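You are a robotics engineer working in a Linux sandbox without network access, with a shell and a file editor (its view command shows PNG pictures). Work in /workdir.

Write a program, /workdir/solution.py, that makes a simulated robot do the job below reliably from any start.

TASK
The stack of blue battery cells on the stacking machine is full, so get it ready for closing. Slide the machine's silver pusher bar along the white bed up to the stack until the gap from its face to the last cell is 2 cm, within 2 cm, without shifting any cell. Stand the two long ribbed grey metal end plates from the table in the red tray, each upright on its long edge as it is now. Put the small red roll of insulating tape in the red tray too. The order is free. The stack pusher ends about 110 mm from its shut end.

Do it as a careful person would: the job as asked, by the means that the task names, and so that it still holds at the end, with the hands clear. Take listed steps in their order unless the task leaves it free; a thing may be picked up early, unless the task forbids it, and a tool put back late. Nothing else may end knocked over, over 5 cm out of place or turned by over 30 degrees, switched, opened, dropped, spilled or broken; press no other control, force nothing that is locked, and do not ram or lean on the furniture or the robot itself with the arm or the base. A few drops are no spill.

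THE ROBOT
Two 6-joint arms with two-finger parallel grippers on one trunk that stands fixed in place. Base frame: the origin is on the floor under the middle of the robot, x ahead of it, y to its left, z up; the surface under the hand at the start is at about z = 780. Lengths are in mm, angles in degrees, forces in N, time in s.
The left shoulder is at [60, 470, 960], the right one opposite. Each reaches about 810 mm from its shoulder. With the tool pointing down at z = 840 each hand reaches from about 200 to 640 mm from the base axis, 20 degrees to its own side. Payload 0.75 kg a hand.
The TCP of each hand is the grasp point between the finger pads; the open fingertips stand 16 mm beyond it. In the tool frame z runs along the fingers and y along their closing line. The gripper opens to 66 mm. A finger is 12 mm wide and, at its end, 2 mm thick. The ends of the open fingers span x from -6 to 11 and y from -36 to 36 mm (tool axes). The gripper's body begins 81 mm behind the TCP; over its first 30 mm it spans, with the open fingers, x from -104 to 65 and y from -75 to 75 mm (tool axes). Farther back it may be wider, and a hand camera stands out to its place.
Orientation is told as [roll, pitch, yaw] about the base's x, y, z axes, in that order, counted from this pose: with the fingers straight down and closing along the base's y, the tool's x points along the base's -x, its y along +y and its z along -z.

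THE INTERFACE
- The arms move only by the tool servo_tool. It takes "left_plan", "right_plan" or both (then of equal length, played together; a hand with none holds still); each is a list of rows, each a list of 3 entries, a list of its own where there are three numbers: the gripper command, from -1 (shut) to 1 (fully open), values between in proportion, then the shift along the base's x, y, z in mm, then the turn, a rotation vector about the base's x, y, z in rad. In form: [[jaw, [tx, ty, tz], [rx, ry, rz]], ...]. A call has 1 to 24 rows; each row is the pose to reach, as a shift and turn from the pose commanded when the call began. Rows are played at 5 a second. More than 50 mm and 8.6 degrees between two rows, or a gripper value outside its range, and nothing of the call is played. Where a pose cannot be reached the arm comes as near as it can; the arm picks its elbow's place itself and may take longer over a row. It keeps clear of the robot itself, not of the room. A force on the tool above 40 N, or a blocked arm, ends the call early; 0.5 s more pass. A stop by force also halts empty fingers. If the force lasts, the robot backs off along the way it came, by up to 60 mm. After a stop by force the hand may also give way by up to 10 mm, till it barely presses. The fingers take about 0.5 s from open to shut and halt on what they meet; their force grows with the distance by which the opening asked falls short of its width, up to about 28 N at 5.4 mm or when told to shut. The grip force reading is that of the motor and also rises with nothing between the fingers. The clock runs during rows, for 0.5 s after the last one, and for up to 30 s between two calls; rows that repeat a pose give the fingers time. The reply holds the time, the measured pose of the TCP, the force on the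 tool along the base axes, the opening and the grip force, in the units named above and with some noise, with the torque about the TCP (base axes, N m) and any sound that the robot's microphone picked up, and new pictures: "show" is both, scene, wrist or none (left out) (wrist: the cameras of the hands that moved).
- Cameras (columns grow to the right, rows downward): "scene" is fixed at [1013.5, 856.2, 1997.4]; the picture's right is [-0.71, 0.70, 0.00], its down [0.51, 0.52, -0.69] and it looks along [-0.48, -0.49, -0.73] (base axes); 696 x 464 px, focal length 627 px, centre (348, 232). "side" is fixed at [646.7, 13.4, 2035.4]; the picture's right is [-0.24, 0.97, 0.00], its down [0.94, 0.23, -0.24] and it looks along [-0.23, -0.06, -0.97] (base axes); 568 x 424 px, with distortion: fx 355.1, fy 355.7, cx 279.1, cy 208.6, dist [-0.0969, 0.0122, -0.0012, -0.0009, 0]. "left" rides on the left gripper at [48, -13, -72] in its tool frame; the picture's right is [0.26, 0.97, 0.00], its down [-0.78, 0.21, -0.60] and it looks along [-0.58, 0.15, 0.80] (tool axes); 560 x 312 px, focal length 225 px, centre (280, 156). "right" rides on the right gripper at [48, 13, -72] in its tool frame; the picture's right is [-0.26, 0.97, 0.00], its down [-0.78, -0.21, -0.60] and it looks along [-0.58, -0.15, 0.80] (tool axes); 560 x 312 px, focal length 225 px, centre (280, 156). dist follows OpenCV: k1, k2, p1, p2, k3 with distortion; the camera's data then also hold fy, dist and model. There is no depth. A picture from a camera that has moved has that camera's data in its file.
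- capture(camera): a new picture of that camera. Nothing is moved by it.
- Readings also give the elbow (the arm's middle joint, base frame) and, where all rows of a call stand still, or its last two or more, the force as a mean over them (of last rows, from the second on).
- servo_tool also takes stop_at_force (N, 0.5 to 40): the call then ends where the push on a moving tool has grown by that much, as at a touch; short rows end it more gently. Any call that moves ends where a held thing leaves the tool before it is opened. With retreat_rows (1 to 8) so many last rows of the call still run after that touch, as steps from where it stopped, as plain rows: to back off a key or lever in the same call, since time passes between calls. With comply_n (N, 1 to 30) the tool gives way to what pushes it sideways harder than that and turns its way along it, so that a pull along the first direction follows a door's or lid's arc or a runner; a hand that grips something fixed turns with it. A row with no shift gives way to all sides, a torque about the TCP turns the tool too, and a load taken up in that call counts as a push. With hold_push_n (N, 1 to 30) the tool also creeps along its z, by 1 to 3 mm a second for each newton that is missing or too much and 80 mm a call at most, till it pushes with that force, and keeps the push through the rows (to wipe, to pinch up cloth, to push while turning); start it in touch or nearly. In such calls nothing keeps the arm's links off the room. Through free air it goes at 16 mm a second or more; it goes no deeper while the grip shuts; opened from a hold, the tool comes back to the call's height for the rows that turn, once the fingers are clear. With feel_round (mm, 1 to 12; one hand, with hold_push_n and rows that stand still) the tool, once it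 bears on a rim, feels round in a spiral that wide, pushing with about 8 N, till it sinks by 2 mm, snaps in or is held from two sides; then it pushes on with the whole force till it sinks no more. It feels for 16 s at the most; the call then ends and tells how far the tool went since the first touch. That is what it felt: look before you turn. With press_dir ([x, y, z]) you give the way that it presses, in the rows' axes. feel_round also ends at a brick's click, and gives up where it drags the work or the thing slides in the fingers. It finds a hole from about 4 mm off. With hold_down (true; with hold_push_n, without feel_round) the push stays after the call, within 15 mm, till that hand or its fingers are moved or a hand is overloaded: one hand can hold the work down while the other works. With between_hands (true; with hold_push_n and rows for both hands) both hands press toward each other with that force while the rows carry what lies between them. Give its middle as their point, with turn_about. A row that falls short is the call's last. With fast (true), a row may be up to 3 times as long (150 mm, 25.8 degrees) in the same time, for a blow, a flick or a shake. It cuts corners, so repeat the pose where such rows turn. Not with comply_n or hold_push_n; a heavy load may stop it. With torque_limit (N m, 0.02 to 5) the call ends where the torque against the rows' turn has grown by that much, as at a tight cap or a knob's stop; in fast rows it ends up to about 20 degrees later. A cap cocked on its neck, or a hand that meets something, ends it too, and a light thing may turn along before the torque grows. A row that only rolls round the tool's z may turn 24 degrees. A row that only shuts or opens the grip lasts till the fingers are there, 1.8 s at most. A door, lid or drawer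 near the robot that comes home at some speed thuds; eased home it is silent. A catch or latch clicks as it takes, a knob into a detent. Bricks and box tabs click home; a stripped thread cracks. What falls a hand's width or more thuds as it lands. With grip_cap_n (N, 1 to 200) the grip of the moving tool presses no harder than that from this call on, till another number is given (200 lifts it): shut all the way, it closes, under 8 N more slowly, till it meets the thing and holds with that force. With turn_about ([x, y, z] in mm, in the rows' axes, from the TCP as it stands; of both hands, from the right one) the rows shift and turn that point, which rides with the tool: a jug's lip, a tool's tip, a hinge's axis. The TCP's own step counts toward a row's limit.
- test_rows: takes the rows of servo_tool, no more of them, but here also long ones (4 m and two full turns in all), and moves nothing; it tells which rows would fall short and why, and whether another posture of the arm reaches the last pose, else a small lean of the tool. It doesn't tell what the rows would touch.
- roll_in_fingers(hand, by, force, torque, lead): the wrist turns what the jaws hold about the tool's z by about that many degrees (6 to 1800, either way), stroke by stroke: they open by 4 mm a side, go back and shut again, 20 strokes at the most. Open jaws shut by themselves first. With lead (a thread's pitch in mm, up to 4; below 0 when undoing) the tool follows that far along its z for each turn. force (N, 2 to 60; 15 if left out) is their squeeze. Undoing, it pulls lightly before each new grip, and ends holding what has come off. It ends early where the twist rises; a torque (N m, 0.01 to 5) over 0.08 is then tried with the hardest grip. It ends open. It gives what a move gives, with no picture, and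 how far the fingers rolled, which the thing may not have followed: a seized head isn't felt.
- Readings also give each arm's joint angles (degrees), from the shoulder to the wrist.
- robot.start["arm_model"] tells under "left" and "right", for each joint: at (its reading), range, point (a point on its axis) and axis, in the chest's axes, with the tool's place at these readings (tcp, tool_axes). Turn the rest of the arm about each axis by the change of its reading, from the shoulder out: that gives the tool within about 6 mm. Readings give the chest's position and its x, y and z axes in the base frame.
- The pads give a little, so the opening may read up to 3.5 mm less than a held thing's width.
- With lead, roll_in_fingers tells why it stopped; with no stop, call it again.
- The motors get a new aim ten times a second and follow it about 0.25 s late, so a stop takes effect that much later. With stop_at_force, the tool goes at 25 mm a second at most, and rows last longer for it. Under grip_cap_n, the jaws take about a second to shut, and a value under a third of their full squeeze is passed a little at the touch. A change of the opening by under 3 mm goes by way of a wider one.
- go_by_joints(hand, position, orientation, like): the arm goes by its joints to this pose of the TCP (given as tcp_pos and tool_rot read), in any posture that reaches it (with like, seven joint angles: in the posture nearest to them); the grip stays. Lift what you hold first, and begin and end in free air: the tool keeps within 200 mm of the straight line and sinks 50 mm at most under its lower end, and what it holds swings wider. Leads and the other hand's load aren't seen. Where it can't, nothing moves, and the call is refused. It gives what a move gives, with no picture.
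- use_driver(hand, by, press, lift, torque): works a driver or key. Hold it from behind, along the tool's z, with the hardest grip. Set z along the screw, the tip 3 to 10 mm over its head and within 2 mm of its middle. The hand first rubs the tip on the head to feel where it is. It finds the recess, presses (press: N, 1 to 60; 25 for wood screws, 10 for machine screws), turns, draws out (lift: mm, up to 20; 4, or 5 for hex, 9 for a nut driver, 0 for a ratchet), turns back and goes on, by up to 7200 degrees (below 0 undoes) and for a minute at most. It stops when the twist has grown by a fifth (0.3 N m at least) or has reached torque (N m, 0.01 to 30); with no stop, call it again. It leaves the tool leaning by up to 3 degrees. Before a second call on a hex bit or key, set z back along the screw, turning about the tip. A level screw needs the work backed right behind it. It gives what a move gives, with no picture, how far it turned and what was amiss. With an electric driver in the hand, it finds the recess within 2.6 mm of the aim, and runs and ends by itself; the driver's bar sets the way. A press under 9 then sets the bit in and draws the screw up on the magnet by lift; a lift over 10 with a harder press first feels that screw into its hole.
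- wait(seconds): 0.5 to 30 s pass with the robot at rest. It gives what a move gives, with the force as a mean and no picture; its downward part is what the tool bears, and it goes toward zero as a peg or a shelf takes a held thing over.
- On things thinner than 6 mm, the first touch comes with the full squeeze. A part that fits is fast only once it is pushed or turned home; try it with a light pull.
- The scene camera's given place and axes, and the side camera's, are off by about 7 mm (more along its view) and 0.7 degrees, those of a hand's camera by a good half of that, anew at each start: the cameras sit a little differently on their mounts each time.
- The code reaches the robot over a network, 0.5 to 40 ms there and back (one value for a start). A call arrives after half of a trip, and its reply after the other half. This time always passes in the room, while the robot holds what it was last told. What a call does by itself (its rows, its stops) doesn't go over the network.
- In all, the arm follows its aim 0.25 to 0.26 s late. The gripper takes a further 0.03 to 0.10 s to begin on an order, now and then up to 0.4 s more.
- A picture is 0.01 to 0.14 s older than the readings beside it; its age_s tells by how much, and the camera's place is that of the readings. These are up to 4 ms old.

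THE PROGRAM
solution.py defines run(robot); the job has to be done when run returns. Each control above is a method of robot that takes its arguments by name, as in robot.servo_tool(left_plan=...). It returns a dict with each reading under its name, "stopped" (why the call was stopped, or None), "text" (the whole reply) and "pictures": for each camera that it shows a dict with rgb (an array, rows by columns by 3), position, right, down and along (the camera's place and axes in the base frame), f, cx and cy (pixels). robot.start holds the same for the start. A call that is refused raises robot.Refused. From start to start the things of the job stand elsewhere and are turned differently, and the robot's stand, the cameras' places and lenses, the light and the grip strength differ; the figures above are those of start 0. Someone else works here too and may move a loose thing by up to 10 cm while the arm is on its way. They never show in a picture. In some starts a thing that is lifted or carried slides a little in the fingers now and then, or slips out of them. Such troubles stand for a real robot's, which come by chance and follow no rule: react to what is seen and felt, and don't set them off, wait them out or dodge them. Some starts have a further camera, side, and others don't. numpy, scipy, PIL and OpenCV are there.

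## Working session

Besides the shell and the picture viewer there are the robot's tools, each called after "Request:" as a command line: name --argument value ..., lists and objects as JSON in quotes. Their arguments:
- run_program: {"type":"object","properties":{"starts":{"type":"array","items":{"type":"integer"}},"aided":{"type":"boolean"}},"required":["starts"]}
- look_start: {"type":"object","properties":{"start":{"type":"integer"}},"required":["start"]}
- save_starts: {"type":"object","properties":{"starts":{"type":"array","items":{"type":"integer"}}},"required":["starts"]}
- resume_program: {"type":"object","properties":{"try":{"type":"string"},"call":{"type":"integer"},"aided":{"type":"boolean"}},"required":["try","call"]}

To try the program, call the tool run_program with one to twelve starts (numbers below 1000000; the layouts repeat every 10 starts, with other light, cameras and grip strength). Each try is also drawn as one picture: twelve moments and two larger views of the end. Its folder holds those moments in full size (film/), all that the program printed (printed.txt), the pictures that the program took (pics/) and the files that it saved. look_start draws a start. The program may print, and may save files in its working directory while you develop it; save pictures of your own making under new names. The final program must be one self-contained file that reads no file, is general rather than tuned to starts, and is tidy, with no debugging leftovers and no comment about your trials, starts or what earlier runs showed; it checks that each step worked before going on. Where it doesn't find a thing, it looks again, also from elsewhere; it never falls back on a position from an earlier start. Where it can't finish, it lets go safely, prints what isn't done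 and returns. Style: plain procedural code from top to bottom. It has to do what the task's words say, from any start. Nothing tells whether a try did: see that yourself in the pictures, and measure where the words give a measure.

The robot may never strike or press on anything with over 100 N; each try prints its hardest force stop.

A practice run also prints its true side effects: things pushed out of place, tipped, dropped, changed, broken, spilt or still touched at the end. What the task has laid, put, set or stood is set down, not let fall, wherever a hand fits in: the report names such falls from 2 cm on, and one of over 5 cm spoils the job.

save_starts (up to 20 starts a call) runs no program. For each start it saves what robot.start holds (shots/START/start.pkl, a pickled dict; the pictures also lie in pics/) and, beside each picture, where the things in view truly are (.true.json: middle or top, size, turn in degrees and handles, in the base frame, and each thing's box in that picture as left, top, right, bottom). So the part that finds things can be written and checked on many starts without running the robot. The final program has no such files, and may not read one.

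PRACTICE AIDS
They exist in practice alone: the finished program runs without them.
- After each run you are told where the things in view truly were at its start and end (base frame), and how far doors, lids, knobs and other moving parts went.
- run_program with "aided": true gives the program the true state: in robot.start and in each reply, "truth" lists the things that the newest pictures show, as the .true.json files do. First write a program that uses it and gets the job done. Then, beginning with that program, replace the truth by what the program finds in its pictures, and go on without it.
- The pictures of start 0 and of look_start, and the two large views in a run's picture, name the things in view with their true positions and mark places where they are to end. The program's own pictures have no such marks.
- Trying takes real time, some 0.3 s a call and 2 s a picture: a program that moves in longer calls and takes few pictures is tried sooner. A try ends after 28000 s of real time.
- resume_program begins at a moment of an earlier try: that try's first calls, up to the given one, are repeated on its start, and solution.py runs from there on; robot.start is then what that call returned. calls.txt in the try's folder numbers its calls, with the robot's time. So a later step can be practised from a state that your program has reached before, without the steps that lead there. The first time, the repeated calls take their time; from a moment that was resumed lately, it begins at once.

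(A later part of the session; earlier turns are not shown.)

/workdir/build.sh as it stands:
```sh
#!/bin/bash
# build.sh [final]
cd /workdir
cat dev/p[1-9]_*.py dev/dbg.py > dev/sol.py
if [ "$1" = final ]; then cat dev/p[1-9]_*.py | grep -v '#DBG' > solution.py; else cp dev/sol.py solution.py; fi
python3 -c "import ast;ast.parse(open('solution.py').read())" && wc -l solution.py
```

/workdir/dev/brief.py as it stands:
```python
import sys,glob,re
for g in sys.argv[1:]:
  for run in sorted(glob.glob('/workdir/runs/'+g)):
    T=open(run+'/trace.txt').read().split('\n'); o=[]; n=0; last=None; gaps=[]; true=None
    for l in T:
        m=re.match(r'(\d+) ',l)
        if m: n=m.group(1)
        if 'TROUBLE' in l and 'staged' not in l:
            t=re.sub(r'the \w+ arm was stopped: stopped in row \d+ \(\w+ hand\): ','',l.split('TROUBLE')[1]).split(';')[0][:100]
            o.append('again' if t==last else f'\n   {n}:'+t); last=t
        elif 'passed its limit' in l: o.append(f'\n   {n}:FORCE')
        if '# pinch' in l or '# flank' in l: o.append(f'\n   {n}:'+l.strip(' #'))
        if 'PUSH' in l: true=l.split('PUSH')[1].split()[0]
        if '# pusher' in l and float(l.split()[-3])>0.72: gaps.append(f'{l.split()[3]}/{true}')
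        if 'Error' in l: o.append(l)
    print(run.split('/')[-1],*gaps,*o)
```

```bash
cd /workdir/dev; python3 brief.py '029*'; for r in ../runs/029*; do echo $r "$(grep -h "e way\|# tip" $r/trace.txt | tr -d '#\n' | tr -s ' ')"; done; cd ..; ./build.sh final
```

```text
029_start713 150.9/-150.0 79.6/-79.4 27.5/-21.3 
   68:FORCE 
   68: stow_tape the force on the tool passed its limit at 40 N (the readings are from after the stop)
029_start714 148.0/-150.0 149.7/-150.0 76.5/-77.6 20.6/-21.5 
   27: stow_tape the tape has moved again
029_start719 150.5/-150.0 79.3/-79.4 17.4/-19.4 
   26: stow_tape the tape has moved 
   212: stow_plate an end plate is not found
../runs/029_start713  tape way 1 10 28.60 plate way (180, 180, 0, 0) plate way (0, 0, 0, 0)
../runs/029_start714  tape way -1 20 13.01 tape way -1 20 12.05 tape way -1 20 12.45 plate way (0, 0, 0, 0) plate way (0, 0, 0, 0)
../runs/029_start719  tape way 1 0 38.00 tape way -1 0 39.00 plate way (0, 180, 0, 4) tip 4 tip 2 plate way (180, 0, 0, 0)
1089 solution.py
```

```bash
cd /workdir; ls; wc -l solution.py dev/p*.py; cat build.sh; ls runs | tail -20
```

```text
build.sh
common.py
dev
mont.py
pics
runs
shots
solution.py
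start0
 1089 solution.py
  318 dev/p1_base.py
  321 dev/p2_move.py
  356 dev/p3_job.py
   88 dev/p4_push.py
   27 dev/p5_run.py
 2199 total
#!/bin/bash
# build.sh [final]
cd /workdir
cat dev/p[1-9]_*.py dev/dbg.py > dev/sol.py
if [ "$1" = final ]; then cat dev/p[1-9]_*.py | grep -v '#DBG' > solution.py; else cp dev/sol.py solution.py; fi
python3 -c "import ast;ast.parse(open('solution.py').read())" && wc -l solution.py
024_start28
025_start610
025_start621
025_start632
025_start643
025_start654
025_start665
025_start676
025_start687
025_start698
025_start709
026_start713
026_start714
026_start715
026_start719
027_start610
028_start610
029_start713
029_start714
029_start719
```

```bash
cd /workdir; cat dev/p1_base.py dev/p2_move.py
```

```text
"""Puts the tape and both end plates in the red tray and slides the pusher up to the cell stack.

Things are found by fitting their known outlines to the edges in a picture. Lengths are in mm,
angles in degrees, and poses are 4 x 4 matrices in the base frame. The frame of a thing lies in
the middle of its foot, with x along its length.
"""
import functools
import itertools

import cv2
import numpy as np
from scipy.spatial.transform import Rotation

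# The robot.
TOOL_DOWN = np.diag([-1.0, 1.0, -1.0])
LEFT_SHOULDER = np.array([60, 470, 0])  # from the chest
UPPER_ARM, FOREARM, WRIST_TO_TCP = 306, 300, 200
FULL_OPENING, EASIEST_YAW = 66, -45

# The things.
TABLE_MIDDLE_X, TABLE_Z = 400, 780
TRAY_HALF = np.array([165, 100])
TRAY_HEIGHT, TRAY_WALL = 50, 4
PLATE_HALF = np.array([150, 13])
PLATE_HEIGHT, PLATE_WALL = 72, 3
TAPE_RADIUS, TAPE_CORE, TAPE_HEIGHT = 31, 21, 19
TAPE_LANE, FIRST_PLATE_LANE, LANE_WIDTH = -52, 10, 56

# The machine. The stack's frame lies at the foot of the last cell's face, the pusher's at its own.
MACHINE_FRONT_X, BED_HEIGHT = 575, 94
PUSHER_FIN = np.array([-294, 79, 82])
WANTED_GAP = 20
FIN_PLAY, LONGEST_STROKE = 3, 70


class Trouble(Exception):
    """A step did not work."""


# ---------------------------------------------------------------- geometry

def turn(*rotation_vector):
    return Rotation.from_rotvec(rotation_vector, degrees=True).as_matrix()


def frame(position, axes):
    pose = np.eye(4)
    pose[:3, :3], pose[:3, 3] = axes, position
    return pose


def standing(x, y, z, yaw=0):
    return frame([x, y, z], turn(0, 0, yaw))


def tool_at(position, roll, pitch, yaw):
    axes = Rotation.from_euler("xyz", [roll, pitch, yaw], degrees=True).as_matrix()
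    return frame(position, axes @ TOOL_DOWN)


def about(pivot, axes):
    return frame(pivot - axes @ pivot, axes)


def raised(pose, height):
    return standing(0, 0, height) @ pose


def apply(pose, points):
    return np.asarray(points, float) @ pose[:3, :3].T + pose[:3, 3]


def seen_from(pose, points):
    return (np.asarray(points, float) - pose[:3, 3]) @ pose[:3, :3]


def heading(vector):
    return np.degrees(np.arctan2(vector[1], vector[0]))


def wrap(angle, period=360):
    return (angle + period / 2) % period - period / 2


def tilt_of(pose):
    return np.degrees(np.arccos(np.clip(pose[2, 2], -1, 1)))


def apart(first, second):
    return np.linalg.norm(first[:2, 3] - second[:2, 3])


def box(xs, ys, zs):
    return np.array(list(itertools.product(xs, ys, zs)), float)


def block(half, bottom, top):
    return box((-half[0], half[0]), (-half[1], half[1]), (bottom, top))


def ring(radius, z):
    angles = np.linspace(0, 2 * np.pi, 36, endpoint=False)
    return np.column_stack([radius * np.cos(angles), radius * np.sin(angles), np.full(36, z)])


PLATE_BODY = block(PLATE_HALF, 0, PLATE_HEIGHT)
TAPE_BODY = np.vstack([ring(TAPE_RADIUS, 0), ring(TAPE_RADIUS, TAPE_HEIGHT)])

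# How a plate may stand: on the table, in the tray, or with one end up on the tray's rim.
ON_TABLE, ON_TRAY_FLOOR = standing(0, 0, 0), standing(0, 0, TRAY_WALL)
PERCHED = [about(np.array([end * PLATE_HALF[0], 0, 0]), turn(0, end * slope, 0))
           for end in (-1, 1) for slope in (10, 13, 16, 19)]


# ---------------------------------------------------------------- outlines
# An outline gives, for each colour channel, short pieces of edge in the thing's frame as a camera
# at `eye` sees them. In the picture, the channel is stronger to the right of each piece.

def chain(corners, spacing):
    pieces = []
    for start, end in zip(corners[:-1], corners[1:]):
        count = max(1, round(np.linalg.norm(np.subtract(end, start)) / spacing))
        line = np.linspace(start, end, count + 1)
        pieces += zip(line[:-1], line[1:])
    return np.array(pieces)


def loop(corners, spacing):
    return chain([*corners, corners[0]], spacing)


def silhouette(corners, eye, spacing):
    flat = (corners - eye)[:, :2] / (eye[2] - corners[:, 2:])
    order = cv2.convexHull(flat.astype(np.float32), clockwise=True, returnPoints=False)
    return loop(corners[order.ravel()], spacing)


def tray_outline(eye):
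    return {"red": silhouette(block(TRAY_HALF, 3, TRAY_HEIGHT), eye, 8)}


def rim_outline(eye):
    return {"red": silhouette(block(TRAY_HALF, TRAY_HEIGHT, TRAY_HEIGHT), eye, 8)}


def tape_outline(eye):
    """The cardboard core of the tape, which also shows against the red tray."""
    return {"red": loop(ring(TAPE_CORE, TAPE_HEIGHT), 9)}


def whole_tape_outline(eye):
    return {"red": np.vstack([tape_outline(eye)["red"], silhouette(TAPE_BODY, eye, 9)])}


def plate_outline(eye, posture=ON_TABLE):
    """The five dark pockets between the ribs of an end plate."""
    pockets = [(-147, -81.4, -6, 10), (-74.5, -28.5, 10, 10), (-23, 23, 10, 10),
               (28.5, 74.5, 10, 10), (81.4, 147, 10, -6)]
    z = PLATE_HEIGHT
    edges = [loop([(x0, -10, z), (x1, -10, z), (x1, y1, z), (x0, y0, z)], 5) for x0, x1, y0, y1 in pockets]
    return {"light": apply(posture, np.vstack(edges))}


def flank_outline(eye):
    """The upper side of an end plate that has toppled."""
    return {"faint": silhouette(block((PLATE_HALF[0], PLATE_HEIGHT / 2), 24, 24), eye, 6)}


def stack_outline(eye):
    """The free face of the last blue cell, the cells' ends, and the green strip along the bed."""
    return {"cyan": np.vstack([chain([(-100, 0, 0), (150, 0, 0), (150, 0, 95), (150, -130, 95)], 6),
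                               chain([(-146, 0, 95), (-146, -130, 95)], 6),
                               chain([(-159, -130, 29), (-159, 50, 29)], 6)])}


def pusher_outline(eye):
    """The pusher's black pad with its bright bolt, and the edge of the silver bar behind it."""
    bolt = apply(frame([-147, 19.5, 55], turn(0, -50, 0)), ring(6.8, 0)[::-3])
    return {"light": np.vstack([chain([(-146, 7.5, 30), (-146, 7.5, 46)], 2), loop(bolt, 4),
                                chain([(-141, 7.5, 70), (-141, 7.5, 94), (-117, 7.5, 94), (-117, 27, 94)], 4),
                                chain([(120, 32.5, 91), (-40, 32.5, 91)], 16)])}


def finger_outline(eye):
    """The ends of the fully open fingers, in the tool frame."""
    edge = np.array([[-15, 3.7, -20], [-2.3, 0.2, 15], [7.5, 0.2, 15], [7.5, 2, 15], [13.4, 15.5, -15]])
    edge[:, 1] += FULL_OPENING / 2
    return {"light": np.vstack([chain(edge * [1, -1, 1], 2), chain(edge[::-1], 2)])}


# ---------------------------------------------------------------- pictures

def make_view(picture):
    rgb = cv2.GaussianBlur(picture["rgb"].astype(np.float32), (0, 0), 0.6)
    light, redness = 0.5 * np.log(rgb.mean(2) + 15), (rgb[..., 0] - rgb[..., 1]) / 150
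    # Closing the slits between the blue cells leaves only the stack's outer edges.
    channels = {"light": light, "faint": 6 * light, "red": redness,
                "cyan": cv2.morphologyEx(-redness, cv2.MORPH_CLOSE, np.ones((1, 17)))}
    axes = np.column_stack([picture["right"], picture["down"], picture["along"]])
    return dict(picture, channels=channels, pose=frame(picture["position"], axes))


def project(view, points):
    local = seen_from(view["pose"], points)
    depth = np.maximum(local[..., 2], 1.0)
    x, y = local[..., 0] / depth, local[..., 1] / depth
    if view.get("dist") is not None:
        k1, k2, p1, p2, k3 = view["dist"]
        rr = x * x + y * y
        gain = 1 + rr * (k1 + rr * (k2 + rr * k3))
        x, y = (x * gain + 2 * p1 * x * y + p2 * (rr + 2 * x * x),
                y * gain + 2 * p2 * x * y + p1 * (rr + 2 * y * y))
    pixels = np.stack([view["cx"] + view["f"] * x, view["cy"] + view.get("fy", view["f"]) * y], -1)
    return np.clip(pixels - 0.5, -9999, 9999)


def sample(view, channel, pixels):
    return cv2.remap(view["channels"][channel], pixels.astype(np.float32), None, cv2.INTER_LINEAR,
                     borderValue=np.nan)


def blank_out(view, corners):
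    """Marks the part of the picture that a convex body covers as unseen."""
    covered = np.zeros(view["rgb"].shape[:2], np.uint8)
    cv2.fillConvexPoly(covered, cv2.convexHull(project(view, corners).round().astype(np.int32)), 1)
    for image in view["channels"].values():
        image[covered > 0] = np.nan


def search(view, outline, centre, reach, yaws, cell, count=1):
    """Tries an outline all over a level area. Gives the best places as rows of x, y, z, yaw, score."""
    eye, centre = view["pose"][:3, 3], np.asarray(centre, float)
    poses = [standing(*centre, yaw) for yaw in yaws]
    shapes = [{channel: apply(pose, edges) for channel, edges in outline(seen_from(pose, eye)).items()}
              for pose in poses]
    level = max(edges[..., 2].max() for edges in shapes[0].values())
    for shape in shapes:
        for channel, edges in shape.items():
            on_level = eye + (edges - eye) * (level - eye[2]) / (edges[..., 2:] - eye[2])
            shape[channel] = (on_level - centre)[..., :2] / cell
    rim = 2 + int(max(abs(edges).max() for shape in shapes for edges in shape.values()))
    nx, ny = (np.broadcast_to(reach, 2) / cell).astype(int)
    x, y = np.mgrid[-nx - rim:nx + rim + 1, -ny - rim:ny + rim + 1] * cell
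    pixels = project(view, np.dstack([centre[0] + x, centre[1] + y, np.full(x.shape, level)]))
    scores = np.zeros((len(yaws), 2 * nx + 1, 2 * ny + 1), np.float32)
    for channel in shapes[0]:
        # Directions are complex numbers. Squaring them makes it all one which side is the lighter.
        power = 2 if channel == "faint" else 1
        dx, dy = np.nan_to_num(np.gradient(cv2.GaussianBlur(sample(view, channel, pixels), (3, 3), 0.6)))
        slope = ((dx + 1j * dy) / np.hypot(np.hypot(dx, dy), 0.03)) ** power
        slope = np.array([slope.real, slope.imag], np.float32)
        for score, shape in zip(scores, shapes):
            along = (shape[channel][:, 1] - shape[channel][:, 0]) @ [1, 1j]
            normals = (-1j * along / (abs(along) + 1e-9)) ** power / len(along) / len(shape)
            for (i, j), normal in zip(shape[channel].mean(1).round().astype(int) + rim, normals.tolist()):
                window = slope[:, i:i + 2 * nx + 1, j:j + 2 * ny + 1]
                score += normal.real * window[0] + normal.imag * window[1]
    best, found = scores.max(0), []
    for _ in range(count):
        i, j = np.unravel_index(best.argmax(), best.shape)
        found.append([centre[0] + (i - nx) * cell, centre[1] + (j - ny) * cell, centre[2],
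                      yaws[scores[:, i, j].argmax()], best[i, j]])
        cv2.circle(best, (int(j), int(i)), int(15 / cell), -1, -1)
    return np.array(found)


def sweep(view, outline, pose, shifts):
    """Tries an outline at shifts from a pose, in that pose's axes. Gives the best shift and its score."""
    (channel, edges), = outline(None).items()
    ends = project(view, apply(pose, edges + shifts[:, None, None]))
    along = ends[:, :, 1] - ends[:, :, 0]
    across = 2.5 * along[..., ::-1] * [-1, 1] / (np.linalg.norm(along, axis=2, keepdims=True) + 1e-9)
    rise = sample(view, channel, ends.mean(2) + across) - sample(view, channel, ends.mean(2) - across)
    scores = np.clip(np.nan_to_num(rise) / 0.3, -1, 1).mean(1)
    return shifts[scores.argmax()], scores.max()


def find_edges(view, channel, edges, reach):
    """Looks across each piece of edge. Gives the pixel found, the normal, the contrast and if it shows."""
    ends, middle = project(view, edges), project(view, edges.mean(1))
    along = ends[:, 1] - ends[:, 0]
    normals = along[:, ::-1] * [-1, 1] / (np.linalg.norm(along, axis=1, keepdims=True) + 1e-9)
    steps = np.arange(-reach - 1, reach + 1.1, 0.25)
    profile = sample(view, channel, middle[:, None] + steps[:, None] * normals[:, None])
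    rise = np.nan_to_num(profile[:, 8:] - profile[:, :-8])
    best = (rise * (1 - 0.5 * (steps[4:-4] / max(reach, 5)) ** 2)).argmax(1)
    return (middle + steps[best + 4, None] * normals, normals, rise.max(1),
            np.isfinite(profile[:, len(steps) // 2]))


def fit(view, outline, place, start, mean, spread, reaches):
    """Adjusts the values, kept near their mean, till the outline at place(values) lies on the edges.

    One more value stands for the pixels by which blur displaces all edges. Gives the values,
    the share of the shown outline that matches, and the share that shows.
    """
    values, mean = np.append(start, 0.0), np.append(mean, 0)
    prior = np.diag(1 / np.square([*spread, 0.5]))
    for reach in reaches:
        pose = place(values[:-1])
        shape = outline(seen_from(pose, view["pose"][:3, 3]))
        points = np.vstack(list(shape.values())).mean(1)
        measured = [find_edges(view, channel, apply(pose, edges), reach) for channel, edges in shape.items()]
        found, normals, contrast, shown = map(np.concatenate, zip(*measured))
        clear = contrast > 0.045
        for _ in range(3):
            nudged = np.vstack([values, values + 0.01 * np.eye(len(values))])
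            pixels = project(view, [apply(place(each[:-1]), points) for each in nudged])
            misses = ((pixels - found) * normals).sum(2) + nudged[:, -1:]
            slopes = (misses[1:] - misses[0]) / 0.01
            weighted = slopes * clear / (1 + (3 * misses[0] / reach) ** 2) ** 2 / (reach / 2) ** 2
            values -= np.linalg.solve(weighted @ slopes.T + prior,
                                      weighted @ misses[0] + prior @ (values - mean))
    matches = clear & shown & (abs(misses[0]) < 1.3)
    dbg_fit(view, found, matches, shown); dbg_fit.bias = values[-1]  #DBG
    return values[:-1], matches.sum() / max(shown.sum(), 1), shown.mean()


# ---------------------------------------------------------------- moving

def new_arm(robot, hand):
    """What is known of an arm. `skew` turns the read tool to the true one; `mount` moves its camera."""
    side = 1 if hand == "left" else -1
    arm = {"robot": robot, "hand": hand, "side": side, "reply": robot.start, "opening": FULL_OPENING,
           "shoulder": robot.start["chest position"] + LEFT_SHOULDER * [1, side, 1],
           "skew": np.zeros(3), "mount": None, "scene_offset": None, "table": None, "load": None, "drops": []}
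    arm["aim"] = read_pose(arm)
    return arm


def reading(arm, name):
    return arm["reply"][f"{arm['hand']}_{name}"]


def read_pose(arm):
    return tool_at(reading(arm, "tcp_pos"), *reading(arm, "tool_rot"))


def shoulder_to_wrist(arm, pose):
    return apply(pose, [0, 0, -WRIST_TO_TCP]) - arm["shoulder"]


def wrist_axes(arm, pose):
    """Axes that follow the wrist, but not the turning of its last joint."""
    wrist = shoulder_to_wrist(arm, pose)
    x = np.cross([-wrist[1], wrist[0], 0], pose[:3, 2])
    x /= np.linalg.norm(x)
    return np.column_stack([x, np.cross(pose[:3, 2], x), pose[:3, 2]])


def true_pose(arm):
    pose = read_pose(arm)
    return about(pose[:3, 3], turn(*wrist_axes(arm, pose) @ arm["skew"])) @ pose


def as_read(arm, pose):
    return about(pose[:3, 3], turn(*-wrist_axes(arm, pose) @ arm["skew"])) @ pose


def bearing(arm, point):
    return heading(point - arm["shoulder"])


def tool_angles(arm, pose):
    """Roll, pitch and yaw, with the yaw counted the way that the last joint can turn."""
    roll, pitch, yaw = Rotation.from_matrix(pose[:3, :3] @ TOOL_DOWN).as_euler("xyz", degrees=True)
    ahead = bearing(arm, pose[:3, 3])
    return np.array([roll, pitch, ahead + wrap(yaw - ahead)])


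def reachable(arm, pose, spare=0):
    pose = as_read(arm, pose)
    wrist = shoulder_to_wrist(arm, pose)
    span, outward = np.linalg.norm(wrist), np.linalg.norm(wrist[:2])
    if outward < 150 or span > UPPER_ARM + FOREARM - 10 - spare:
        return False
    droop = np.arccos((FOREARM ** 2 + span ** 2 - UPPER_ARM ** 2) / (2 * FOREARM * span))
    rise = np.arctan2(wrist[2], outward) - droop
    forearm = np.append(np.cos(rise) * wrist[:2] / outward, np.sin(rise))
    bend = np.degrees(np.arccos(forearm @ pose[:3, 2]))
    return 15 < bend < 121 and abs(tool_angles(arm, pose)[2] - heading(wrist)) < 155


def unstretched(arm, pose):
    """The pose, drawn toward the shoulder where the arm would be fully stretched."""
    wrist = shoulder_to_wrist(arm, pose)
    return standing(*wrist * min(0, (UPPER_ARM + FOREARM - 6) / np.linalg.norm(wrist) - 1)) @ pose


def play(arm, aim, speed=1.0, **options):
    """Sends the hand straight to a pose as the motors read it. Tells whether nothing stopped it."""
    start, end = (np.append(pose[:3, 3], tool_angles(arm, pose)) for pose in (arm["aim"], aim))
    length = max(np.linalg.norm((end - start)[:3]) / 40, np.linalg.norm((end - start)[3:]) / 7)
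    line = np.linspace(start, end, max(1, int(np.ceil(length / speed))) + 1)[1:]
    jaw = 2 * arm["opening"] / FULL_OPENING - 1
    for part in np.array_split(line, (len(line) + 23) // 24):
        poses = [unstretched(arm, tool_at(row[:3], *row[3:])) for row in part]
        rows = [[jaw, (pose - arm["aim"])[:3, 3].tolist(),
                 Rotation.from_matrix(pose[:3, :3] @ arm["aim"][:3, :3].T).as_rotvec().tolist()]
                for pose in poses]
        arm["reply"] = arm["robot"].servo_tool(**{arm["hand"] + "_plan": rows}, **options)
        if arm["reply"]["stopped"] or "out of reach" in arm["reply"]["text"]:
            arm["aim"] = read_pose(arm)
            return False
        arm["aim"] = poses[-1]
    return True


def send(arm, aim, speed):
    if not play(arm, aim, speed):
        raise Trouble(f"the {arm['hand']} arm was stopped: {arm['reply']['stopped'] or 'out of reach'}")


def move(arm, pose, speed=1.0):
    send(arm, as_read(arm, pose), speed)


def set_jaws(arm, opening, **options):
    """Moves the fingers alone. Gives the opening that they come to."""
    arm["opening"] = opening
    play(arm, arm["aim"], **options)
    return reading(arm, "opening")


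def travel(arm, pose):
    """Takes the empty hand to a pose by a way that passes over the things on the table."""
    safe_z = TABLE_Z + PLATE_HEIGHT + 70
    here = true_pose(arm)
    if here[2, 3] < safe_z - 15:
        move(arm, raised(here, safe_z - here[2, 3]), 0.6)
    arm["opening"] = FULL_OPENING
    move(arm, raised(pose, max(0, safe_z - pose[2, 3])))
    if pose[2, 3] < safe_z:
        move(arm, pose)


def lead(arm):
    """How far the hand's aim is ahead of the hand."""
    return (arm["aim"] - read_pose(arm))[:3, 3]


def nudge(arm, pose):
    """One short step, which makes up for what the soft joints fell short by."""
    send(arm, standing(*np.clip(lead(arm), -12, [12, 12, 25])) @ as_read(arm, pose), 0.2)


def creep(arm, pose, stride=12):
    """Goes up or down to a pose in short steps. Gives how far above the pose it ended.

    On the way down it ends, and eases off, where the hand bears on something.
    """
    way, free_lead = (pose - read_pose(arm))[2, 3], lead(arm)
    for rest in (*np.linspace(way, 0, int(abs(way) / stride) + 2)[1:], 0, 0, 0):
        bearing_on = way < 0 and reading(arm, "wrist_force")[2] > 18
        if bearing_on or abs((pose - read_pose(arm))[:3, 3]).max() < 1.2:
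            break
        point = raised(pose, -rest)
        nudge(arm, point)
        if abs((point - read_pose(arm))[2, 3]) < 2:
            free_lead = lead(arm)
    short = (read_pose(arm) - pose)[2, 3]
    if way < 0 and short > 2:
        move(arm, frame(read_pose(arm)[:3, 3] + free_lead, pose[:3, :3]), 0.2)
    return short


def park(arm):
    travel(arm, tool_at(arm["shoulder"] + [230, -40 * arm["side"], 140], 0, 0, 0))


# ---------------------------------------------------------------- looking

def calibrate_mount(arm):
    """Finds how the hand camera sits on its mount from where the open fingers show."""
    view, tool = make_view(arm["reply"]["pictures"][arm["hand"]]), read_pose(arm)
    eye, steps = seen_from(tool, view["position"]), np.arange(-13.5, 14, 1.5)

    def remounted(values):
        return about(eye, turn(*values[3:])) @ standing(*values[:3])

    shift = sweep(view, finger_outline, tool, box(steps, steps, steps))[0]
    values, match, _ = fit(view, finger_outline, lambda values: tool @ remounted(values),
                           [*shift, 0, 0, 0], np.zeros(6), [5, 5, 5, 0.4, 0.4, 0.4], (4, 3, 2))
    trace("mount", arm["hand"], values, match)  #DBG
    if match > 0.65:
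        arm["mount"] = np.linalg.inv(remounted(values))


def hand_view(arm):
    """The newest picture of a hand camera, with its true place and without the fingers."""
    view, tool = make_view(arm["reply"]["pictures"][arm["hand"]]), true_pose(arm)
    view["pose"] = tool @ arm["mount"] @ np.linalg.inv(read_pose(arm)) @ view["pose"]
    finger = np.vstack([box((-3, 8), (-0.5, 3), [16]), box((-22, 18), (1, 26), [-38])])
    knuckle = box((-22, 19), (18, 75), (-24, -38))
    for part, side in itertools.product((finger, knuckle), (-1, 1)):
        blank_out(view, apply(tool, (part + [0, reading(arm, "opening") / 2, 0]) * [1, side, 1]))
    return view


def look(arm):
    play(arm, arm["aim"], show="wrist")
    if arm["mount"] is None:
        calibrate_mount(arm)
    if arm["mount"] is None:
        raise Trouble(f"the {arm['hand']} camera does not show the fingers clearly")
    return hand_view(arm)


def look_at(arm, point, distance, yaw):
    """A picture, from as steeply above as the arm can, with the point between the fingers, or None."""
    toward = np.array([-0.55, 0.15 * arm["side"], 0.82])
    for pitch in range(20, -41, -5):
        pose = tool_at(point, 0, pitch, yaw) @ standing(*-distance * toward)
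        if reachable(arm, pose, 15):
            travel(arm, pose)
            return look(arm)
    return None


def look_along(arm, thing, distance, share=1):
    """A picture of a long thing, with the hand turned by that share of the way to lie along it, or None."""
    ahead = bearing(arm, thing[:3, 3])
    return look_at(arm, thing[:3, 3], distance, ahead + share * wrap(heading(thing[:, 0]) - ahead, 180))


def refine(arm, view, outline, start, reaches):
    """Fits x, y, z and yaw of a level thing, and a rest of the hand's skew, to a hand picture."""
    pivot = true_pose(arm)[:3, 3]
    start = np.append(start[:4], [0, 0, 0])
    return fit(view, outline, lambda values: about(pivot, turn(*-values[4:])) @ standing(*values[:4]),
               start, start, (20, 20, 3, 10, 1, 1, 0.3), reaches)


def scene_view(robot):
    return make_view(robot.capture(camera="scene")["pictures"]["scene"])


def watch_tray(robot, world):
    """The tray's x, y, z and yaw as the scene camera has them now."""
    view, last = scene_view(robot), world["scene_tray"]
    view["channels"]["red"] = np.minimum(view["channels"]["red"], 0.35)
    if last is None:
        found = search(view, tray_outline, [TABLE_MIDDLE_X, 0, TABLE_Z], (250, 600), np.arange(0, 180, 3), 5)[0]
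    else:
        found = search(view, tray_outline, last[:3], 200, last[3] + np.arange(-90, 90, 3), 5)[0]
        unmoved = search(view, tray_outline, last[:3], 0, last[3:], 5)[0]
        trace("watch", found, unmoved)  #DBG
        if found[4] < max(unmoved[4] + 0.06, 0.35):
            return last
    if found[4] < 0.35:
        raise Trouble("the red tray is not in view")
    spread = [20, 20, 15 if last is None else 0.1, 5]
    now = fit(view, tray_outline, lambda values: standing(*values), found[:4], found[:4], spread, (4, 2, 2))[0]
    if last is None or (abs(now - last) > [2, 2, 2, 1]).any():
        world["scene_tray"] = now
    trace("scene tray", world["scene_tray"], found[4])  #DBG
    return world["scene_tray"]


def calibrate_on_tray(arm, seen):
    """Takes the hand's skew and the scene camera's error from a hand picture of the tray, if it is clear."""
    view, pivot = hand_view(dict(arm, skew=np.zeros(3))), read_pose(arm)[:3, 3]
    middle, fits = [*seen[:2], TABLE_Z], []
    for skew in box((-5, -2.5, 0, 2.5, 5), (-5, -2.5, 0, 2.5, 5), [0]):
        skewed = dict(view, pose=about(pivot, turn(*skew)) @ view["pose"])
        found = search(skewed, rim_outline, middle, 70, seen[3] + np.arange(-9, 10, 3), 6)[0]
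        fits.append(fit(view, rim_outline, lambda each: about(pivot, turn(*-each[4:])) @ standing(*each[:4]),
                        [*found[:4], *skew], [*middle, seen[3], 0, 0, 0], [40, 40, 4, 0.7, 4, 4, 3],
                        (12, 8, 5, 3, 2, 2)))
    values, match, shown = max(fits, key=lambda each: each[1])
    trace("calibrate", arm["hand"], values, match, shown, sum(each[1] > match - 0.03 for each in fits))  #DBG
    if match < 0.84 or shown < 0.6:
        return False
    arm["skew"] = values[4:] @ wrist_axes(arm, read_pose(arm))
    arm["scene_offset"], arm["table"] = values[:4] - seen, values[2]
    return True


def survey_tray(arm, world):
    """Looks along the tray from above, or else from the arm's side. Gives its pose and the picture."""
    for share, distance in ((1, 240), (0, 240), (0.6, 270), (-0.3, 210), (1.3, 210)):
        seen = watch_tray(arm["robot"], world)
        if (look_along(arm, standing(*seen[:2], TABLE_Z + TRAY_HEIGHT, seen[3]), distance, share)
                and np.allclose(watch_tray(arm["robot"], world), seen) and calibrate_on_tray(arm, seen)):
            return tray_pose(arm, world), hand_view(arm)
    raise Trouble(f"the {arm['hand']} camera does not find the tray")


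def tray_pose(arm, world):
    """The tray's pose now, turned so that its y points to the side that the left arm reaches best."""
    tray = standing(*watch_tray(arm["robot"], world) + arm["scene_offset"])
    if world["plate_side"] is None:
        world["plate_side"] = tray[:3, 1] * np.sign(seen_from(tray, LEFT_SHOULDER)[1])
    return tray if tray[:3, 1] @ world["plate_side"] > 0 else tray @ standing(0, 0, 0, 180)


def in_tray(tray, point):
    return (abs(seen_from(tray, point)[:2]) < TRAY_HALF).all()


def lane_of(tray, thing):
    return seen_from(tray, thing[:3, 3])[1]


def find_tape(arm, view, tray, near, reach):
    """The pose of the tape lying on the table, in the tray or on its rim, or None."""
    for floor in (0, TRAY_HEIGHT):
        for found in search(view, tape_outline, [*near[:2], arm["table"] + floor], reach, [0], 2, 3):
            found[2] = arm["table"] + max(floor, TRAY_WALL * in_tray(tray, found[:3]))
            values, match, shown = refine(arm, view, tape_outline, found, (6, 3, 2))
            trace("tape", found, values, match, shown)  #DBG
            if found[4] > 0.75 * shown and match > 0.8 and shown > 0.5:
                return standing(*values[:3])
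    return None


def find_plates(arm, view, near, reach, yaws, postures, known=(), needed=0.8):
    """The poses of the end plates, but for known ones, that a hand picture shows, the clearest first."""
    fits, cell = [], 1 if reach < 30 else 2
    for posture in postures:
        outline = functools.partial(plate_outline, posture=posture)
        for found in search(view, outline, [*near[:2], arm["table"]], reach, yaws, cell, 14):
            if found[4] > 0.2:
                values, match, shown = refine(arm, view, outline, found, (3, 2, 2))
                if match > needed - 0.08: trace("plate?", found, values, match, shown, tilt_of(posture))  #DBG
                if match > needed and shown > 0.5:
                    fits.append((match * np.sqrt(shown), standing(*values[:4]) @ posture))
    plates = []
    for _, plate in sorted(fits, key=lambda each: -each[0]):
        if all((abs(seen_from(other, plate[:3, 3])[:2]) > [290, 22]).any() for other in (*known, *plates)):
            plates.append(plate)
    return plates


def either_way(pose, play):
    """The yaws at which a thing lies about along that pose."""
    return heading(pose[:, 0]) + np.add.outer((0, 180), range(-play, play + 1, 2)).ravel()
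```

```bash
cd /workdir; cat dev/p3_job.py
```

```text
# ---------------------------------------------------------------- room for the fingers

def finger_room(tool, opening, tray, plates=()):
    """How near the outer sides of the fingers come to the tray's walls and to the plates."""
    back = np.linspace(0, 80, 17)
    points = apply(tool, np.vstack([
        np.column_stack([2 + edge * (5 + 0.3 * back), side * (opening / 2 + 2 + 0.45 * back), 15 - back])
        for edge in (-1, 1) for side in (-1, 1)]))
    local = seen_from(tray, points)
    beside = abs((abs(local[:, :2]) - TRAY_HALF).max(1) + TRAY_WALL / 2) - TRAY_WALL / 2
    room = np.maximum(beside, local[:, 2] - TRAY_HEIGHT).min()
    for plate in plates:
        local = seen_from(plate, points)
        beside = (abs(local[:, :2]) - PLATE_HALF).max(1)
        room = min(room, np.maximum(beside, local[:, 2] - PLATE_HEIGHT).min())
    return room


# ---------------------------------------------------------------- holding things

def check_hold(arm):
    """Looks at what the hand holds and notes how it now sits in the fingers. Gives its pose."""
    load, view = arm["load"], look(arm)
    if abs(reading(arm, "opening") - load["width"]) > 6:
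        raise Trouble(f"the {load['name']} is not between the fingers")
    tool = true_pose(arm)

    def slid(values):
        return frame(values[:3], turn(*values[3:])) @ load["pose"]

    fits = []
    for x, z, swing in sorted(box((0, -7, 7), (0, 6, 12), (0, -6, 6, -12, 12)), key=np.linalg.norm):
        fits.append(fit(view, load["outline"], lambda values: tool @ slid(values), [x, 0, z, 0, swing, 0],
                        np.zeros(6), [8, 2, 8, 1.5, 8, 1.5], (10, 6, 3, 2)))
        if fits[-1][1] > 0.75:
            break
    values, match, _ = max(fits, key=lambda each: each[1])
    trace("hold", values, match, len(fits))  #DBG
    if match > 0.45:
        load["pose"] = slid(values)
    trace("held at", apply(tool @ load["pose"], [0, 0, load["body"][:, 2].mean()]), heading((tool @ load["pose"])[:, 0]), tilt_of(tool @ load["pose"]))  #DBG
    return tool @ load["pose"]


def lowest_point(arm, tool):
    return apply(tool @ arm["load"]["pose"], arm["load"]["body"])[:, 2].min()


def with_load_at(arm, tool, z):
    """The tool pose, raised or lowered so that the lowest point of the load is at that height."""
    return raised(tool, z - lowest_point(arm, tool))


def pick_up(arm, thing, grip, load):
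    """Lowers the fingers round a thing, shuts them and lifts it a little."""
    if creep(arm, grip) > 6:
        raise Trouble(f"the fingers met something on the way down to the {load['name']}")
    arm["load"] = dict(load, pose=np.linalg.inv(true_pose(arm)) @ thing, home=grip)
    set_jaws(arm, 0, grip_cap_n=200)
    check_hold(arm)
    creep(arm, raised(grip, 15))
    check_hold(arm)


def let_go(arm, opening):
    set_jaws(arm, opening)
    arm["load"] = None
    creep(arm, raised(true_pose(arm), 45), 15)


def put_back(arm):
    """After a failed step: sets what is still held down where it was taken from, or notes where it fell."""
    load = arm["load"]
    if load is not None and reading(arm, "opening") > 2:
        if apart(load["home"], true_pose(arm)) > 20:
            for pose in (true_pose(arm), load["home"]):
                move(arm, with_load_at(arm, pose, arm["table"] + PLATE_HEIGHT + 26), 0.4)
        creep(arm, with_load_at(arm, load["home"], arm["table"] - 2), 10)
        let_go(arm, min(FULL_OPENING, reading(arm, "opening") + 12))
    elif load is not None:
        lost = true_pose(arm) @ load["pose"]
        arm["drops"].insert(0, standing(*lost[:2, 3], arm["table"], heading(lost[:, 0])))
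        arm["load"] = None


# ---------------------------------------------------------------- the tape

def seek_tape(arm, tray):
    """Looks for the tape where the scene camera suggests, then all over the table."""
    view, spots = scene_view(arm["robot"]), []
    for outline in (whole_tape_outline, tape_outline):
        found = search(view, outline, [TABLE_MIDDLE_X, 0, TABLE_Z], (250, 600), [0], 2)[0]
        trace("scene tape", found)  #DBG
        if found[4] > 0.6:
            spots.append(found[:3])
    for spot in (*spots, *box((330, 480), (-150, -320, -490), [TABLE_Z])):
        view = look_at(arm, spot, 210, bearing(arm, spot))
        tape = view and find_tape(arm, view, tray, spot, 220)
        if tape is not None:
            return tape
    raise Trouble("the tape is not found")


def tape_grip(arm, tape, side, lean, tray, plates=()):
    """The best way to pinch the roll's wall with the finger of that side in the hole, and its merit."""
    best, ahead = (-np.inf, None), bearing(arm, tape[:3, 3])
    for swing in range(-90, 91, 15):
        grip = tool_at(tape[:3, 3] + [0, 0, 21], 0, -lean, ahead + swing) @ standing(-2, -23.5 * side, 0)
        if reachable(arm, grip, 10) and reachable(arm, raised(grip, 75), 10):
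            merit = min(finger_room(grip, 34, tray, plates), 20) - abs(swing) / 30 - lean / 5
            best = max(best, (merit, grip), key=lambda each: each[0])
    return best


def tape_place(arm, side, lean, tray):
    """The best tool pose to set the tape down by the tray's far wall, and its merit."""
    spots = [tray @ standing(along, TAPE_LANE, TRAY_WALL) for along in (-100, -50, 0, 50, 100)]
    spots.sort(key=lambda spot: np.linalg.norm(spot[:3, 3] - arm["shoulder"]))
    return max((tape_grip(arm, spot, side, lean, tray) for spot in spots), key=lambda each: each[0])


def stow_tape(arm, world):
    """One try at putting the tape in the tray. Tells whether it was there already."""
    tray, view = survey_tray(arm, world)
    tape = find_tape(arm, view, tray, tray[:3, 3], 170)
    if tape is None or not in_tray(tray, tape[:3, 3]):
        tape = seek_tape(arm, tray)
    if world["tape_set_down"] and in_tray(tray, tape[:3, 3]) and lane_of(tray, tape) < TAPE_LANE + 14:
        return True
    ways = {(side, lean): tape_grip(arm, tape, side, lean, tray)[0] + tape_place(arm, side, lean, tray)[0]
            for side in (1, -1) for lean in (0, 10, 20, 30)}
    side, lean = max(ways, key=ways.get)
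    trace("tape way", side, lean, ways[side, lean])  #DBG
    if ways[side, lean] == -np.inf:
        raise Trouble("the tape or the tray is out of reach")
    grip = tape_grip(arm, tape, side, lean, tray)[1]
    move(arm, raised(grip, 90))
    arm["opening"] = 34
    move(arm, raised(grip, 55), 0.4)
    close_up = find_tape(arm, look(arm), tray, tape[:3, 3], 16)
    if close_up is None:
        raise Trouble("the tape has moved")
    grip = standing(*(close_up - tape)[:3, 3]) @ grip
    world["tape_set_down"] = False
    pick_up(arm, close_up, grip, {"name": "tape", "outline": tape_outline, "body": TAPE_BODY, "width": 14})

    carry_z = arm["table"] + TRAY_HEIGHT + 18
    creep(arm, with_load_at(arm, grip, carry_z), 30)
    for _ in range(3):
        place = tape_place(arm, side, lean, tray)[1]
        if place is None:
            raise Trouble("the tray is out of reach")
        move(arm, with_load_at(arm, place, carry_z + 6), 0.5)
        before, tray = tray, tray_pose(arm, world)
        if np.allclose(before, tray):
            break
    check_hold(arm)
    creep(arm, with_load_at(arm, place, tray[2, 3] + TRAY_WALL + 15), 20)
    check_hold(arm)
    if creep(arm, with_load_at(arm, place, tray[2, 3] + TRAY_WALL - 1), 8) > 12:
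        raise Trouble("the tape does not come down to the tray's floor")
    world["tape_set_down"] = True
    let_go(arm, 30)
    return False


# ---------------------------------------------------------------- an end plate that has toppled

def seek_toppled(arm):
    """The middle of a plate that lies on its side near where one fell, with y toward its top."""
    for share, fell in itertools.product((1, 0), arm["drops"]):
        lying, score = fell, 0
        for _ in range(2):
            view, middle = look_along(arm, lying, 240, share), [TABLE_MIDDLE_X, *lying[1:3, 3]]
            if view:
                *values, score = search(view, flank_outline, middle, 120, range(0, 180, 2), 2)[0]
                lying = standing(*values)
                trace("flank", np.array(values), score)  #DBG
        if score > 0.58:
            return lying @ standing(0, 0, 0, 180 * (seen_from(lying, fell[:3, 3])[1] > 0))
    raise Trouble("an end plate is not found")


def pinch(lying, end, slope, opening, lean=45):
    """The tool pose with a finger in a toppled plate's middle pocket, once it is raised to that slope."""
    foot = lying @ frame([0, -PLATE_HEIGHT / 2, 0], turn(slope, 0, 0))
    lip = apply(foot, [0, PLATE_HEIGHT, 2 * PLATE_HALF[1] - PLATE_WALL])
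    return frame(lip, lying[:3, :3] @ turn(-lean, 0, 0)) @ tool_at([0, -opening / 2, 0], 0, 0, end)


def plan_pinch(arm, toppled, tray):
    """The hand's turn for the pinch, and how far the plate must first give way to the leaning hand."""
    under_hand = box(range(-104, 105, 26), range(40, 206, 33), [0])
    for shove, end in itertools.product(range(0, 91, 15), (0, 180)):
        lying = toppled @ standing(0, -shove, 0)
        first, last = pinch(lying @ standing(0, 26, 0), end, 0, 40), pinch(lying, end, 45, 0)
        clear = all(point[0] < MACHINE_FRONT_X - 15 and not in_tray(tray, point)
                    for point in apply(lying, under_hand))
        if clear and all(reachable(arm, pose) for pose in (first, raised(first, 100), last)):
            return end, shove
    raise Trouble("a toppled end plate lies where the hand has no room to raise it")


def raise_plate(arm, tray):
    """Stands a toppled plate up on the table, or first shoves it to where the hand has room for that."""
    lying = seek_toppled(arm)
    end, shove = plan_pinch(arm, lying, tray)
    trace("pinch", lying[:3, 3], heading(lying[:, 1]), end, shove)  #DBG
    opening, lean, depth = (0, 0, shove + 5) if shove else (40, 45, 8)
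    way_in = [pinch(lying @ standing(0, way, 0), end, 0, opening, lean) for way in np.linspace(26, -depth, 8)]
    travel(arm, raised(way_in[0], 100))
    arm["opening"] = opening
    if creep(arm, way_in[0], 15) > 6:
        raise Trouble("the fingers met something beside the toppled end plate")
    lying = lying @ standing(0, -depth, 0)
    foot = lying @ standing(0, -PLATE_HEIGHT / 2, 0)
    arm["drops"].insert(0, foot)
    for pose in way_in + way_in[-1:] * 2:
        nudge(arm, pose)
    if shove:
        return
    for slope in range(5, 36, 6):
        nudge(arm, pinch(lying, end, slope, opening) @ standing(0, 0, slope / 5))
    if abs(set_jaws(arm, 0) - PLATE_WALL) > 2:
        raise Trouble("the wall of the toppled end plate is not between the fingers")
    plate = foot @ frame([0, 0, 0], turn(-45, 0, 0)) @ standing(0, -PLATE_HALF[1], 0)
    arm["load"] = {"body": PLATE_BODY, "pose": np.linalg.inv(pinch(lying, end, 45, PLATE_WALL)) @ plate,
                   "home": pinch(lying, end, 45, 0, 0)}
    for lean in range(40, -1, -8):
        nudge(arm, with_load_at(arm, pinch(lying, end, 45, 0, lean), arm["table"] + 8))
    put_back(arm)


# ---------------------------------------------------------------- the end plates

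def seek_plates(arm, stowed):
    """Looks for standing plates that are not stowed: where one fell, then from place to place over the table."""
    plates = []
    for fell in arm["drops"]:
        view = look_along(arm, raised(fell, PLATE_HEIGHT), 250)
        if view:
            plates += find_plates(arm, view, fell[:3, 3], 110, either_way(fell, 20), [ON_TABLE, *PERCHED],
                                  stowed + plates)
    for x, y, yaw in ((340, 410, -90), (400, 420, 0), (440, 400, -70), (380, 560, 0), (400, 260, -30)):
        view = len(stowed + plates) < 2 and look_at(arm, np.array([x, y, TABLE_Z + PLATE_HEIGHT]), 250, yaw)
        if view:
            plates += find_plates(arm, view, [x, y], 190, range(0, 360, 2), [ON_TABLE], stowed + plates)
    return plates


def free_lane(taken):
    """Where across the tray the next plate has room, with the fingers beside it."""
    lanes = np.arange(-68, 69)
    room = np.minimum(abs(lanes[:, None] - taken).min(1), LANE_WIDTH)
    if room.max() < LANE_WIDTH - 10:
        raise Trouble("there is no room for an end plate in the tray")
    return lanes[(100 * room - abs(lanes - FIRST_PLATE_LANE)).argmax()]


def tipped(slot, angle):
    """The slot with the plate's top leaning toward the arm, which lets the arm reach farther."""
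    return about(slot[:3, 3], turn(-angle, 0, 0)) @ slot


def plan_plate(arm, plate, tray, lane):
    """A grip across the plate's middle and a slot in that lane that the arm reaches with little turning."""
    ways = []
    for end, flip, lean, tip in itertools.product((0, 180), (0, 180), range(-30, 31, 10), (0, 4, 8)):
        grip = tool_at([0, 0, PLATE_HEIGHT - 24], 0, lean, end) @ standing(-2, 0, -8)
        slot = standing(0, lane, TRAY_WALL, flip)
        poses = plate @ grip, tray @ tipped(slot, tip) @ grip
        if all(reachable(arm, raised(pose, up), 12) for pose in poses for up in (0, 100)):
            first, last = (tool_angles(arm, pose)[2] - EASIEST_YAW for pose in poses)
            ways.append((abs(last - first) + (abs(first) + abs(last)) / 2 + 4 * (abs(lean) + tip), grip, slot))
            ways[-1] += ((end, flip, lean, tip),)  #DBG
    if not ways:
        raise Trouble("an end plate or the tray is out of reach")
    trace("plate way", min(ways, key=lambda way: way[0])[3])  #DBG
    return min(ways, key=lambda way: way[0])[1:3]


def over_slot(arm, tray, slot, height):
    """The tool pose that holds the plate over its slot, with its foot that high above the table."""
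    for tip in range(0, 13, 2):
        tool = tray @ tipped(slot, tip) @ np.linalg.inv(arm["load"]["pose"])
        tool = with_load_at(arm, tool, tray[2, 3] + height)
        if reachable(arm, tool, 10):
            if tip: trace("tip", tip)  #DBG
            return tool
    raise Trouble("the tray is out of reach")


def lower_into_slot(arm, world, slot):
    """Stands the held plate in the tray. If an end catches on the rim, it lifts and tries further along."""
    for _ in range(5):
        tray = tray_pose(arm, world)
        move(arm, over_slot(arm, tray, slot, PLATE_HEIGHT + 26), 0.5)
        check_hold(arm)
        if not np.allclose(tray, tray_pose(arm, world)):
            continue
        for height in (TRAY_HEIGHT + 14, TRAY_HEIGHT - 18, TRAY_WALL - 2):
            creep(arm, over_slot(arm, tray, slot, height), 10)
            lean = -np.degrees(check_hold(arm)[:3, 2] @ tray[:3, 0])
            trace("lean", lean, lowest_point(arm, true_pose(arm)) - tray[2, 3] - height, seen_from(tray, (true_pose(arm) @ arm["load"]["pose"])[:3, 3]))  #DBG
            caught = abs(lean) > 3.5 and height < TRAY_HEIGHT
            if caught or lowest_point(arm, true_pose(arm)) > tray[2, 3] + height + 12:
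                break
        else:
            return
        creep(arm, with_load_at(arm, true_pose(arm), tray[2, 3] + PLATE_HEIGHT + 10), 15)
        slot[0, 3] = np.clip(slot[0, 3] - 8 * np.sign(lean), -16, 16)
    raise Trouble("the end plate does not come down to the tray's floor")


def stow_plate(arm, world):
    """One try at standing one more plate in the tray. Tells whether both had been set down there already."""
    tray, view = survey_tray(arm, world)
    tape = find_tape(arm, view, tray, tray[:3, 3], 170)
    stowed, strays = [], []
    for plate in find_plates(arm, view, tray[:3, 3], 100, either_way(tray, 30), [ON_TRAY_FLOOR]):
        set_down = any(abs(lane_of(tray, plate) - lane) < 20 for lane in world["plate_lanes"])
        (stowed if set_down else strays).append(plate)
    trace("stowed", *[seen_from(tray, each[:3, 3]) for each in stowed], len(strays))  #DBG
    if len(stowed) == 2:
        return True
    plates = strays or seek_plates(arm, stowed)
    if not plates:
        raise_plate(arm, tray)
        return False
    taken = [lane_of(tray, plate) for plate in stowed]
    lane = free_lane([*taken, TAPE_LANE if tape is None else lane_of(tray, tape)])
    plate = max(plates, key=lambda each: (tilt_of(each) > 5, each[0, 3]))
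    grip, slot = plan_plate(arm, plate, tray, lane)
    travel(arm, raised(plate @ grip, 100))
    arm["opening"] = 40
    move(arm, raised(plate @ grip, 55), 0.4)
    close_up = find_plates(arm, look(arm), plate[:3, 3], 16, heading(plate[:, 0]) + np.arange(-6, 7),
                           PERCHED if tilt_of(plate) > 5 else [ON_TRAY_FLOOR if strays else ON_TABLE], needed=0.72)
    if not close_up:
        raise Trouble("the end plate has moved")
    plate = close_up[0]
    pick_up(arm, plate, plate @ grip,
            {"name": "end plate", "outline": plate_outline, "body": PLATE_BODY, "width": 26})

    lifted = with_load_at(arm, plate @ grip, arm["table"] + PLATE_HEIGHT + 18)
    creep(arm, lifted, 25)
    clear_of_machine = standing(min(0, 370 - plate[0, 3]), 0, 8) @ lifted
    if reachable(arm, clear_of_machine):
        move(arm, clear_of_machine, 0.5)
    check_hold(arm)
    lower_into_slot(arm, world, slot)
    world["plate_lanes"] = [*taken, lane]
    let_go(arm, 42)
    return False
```

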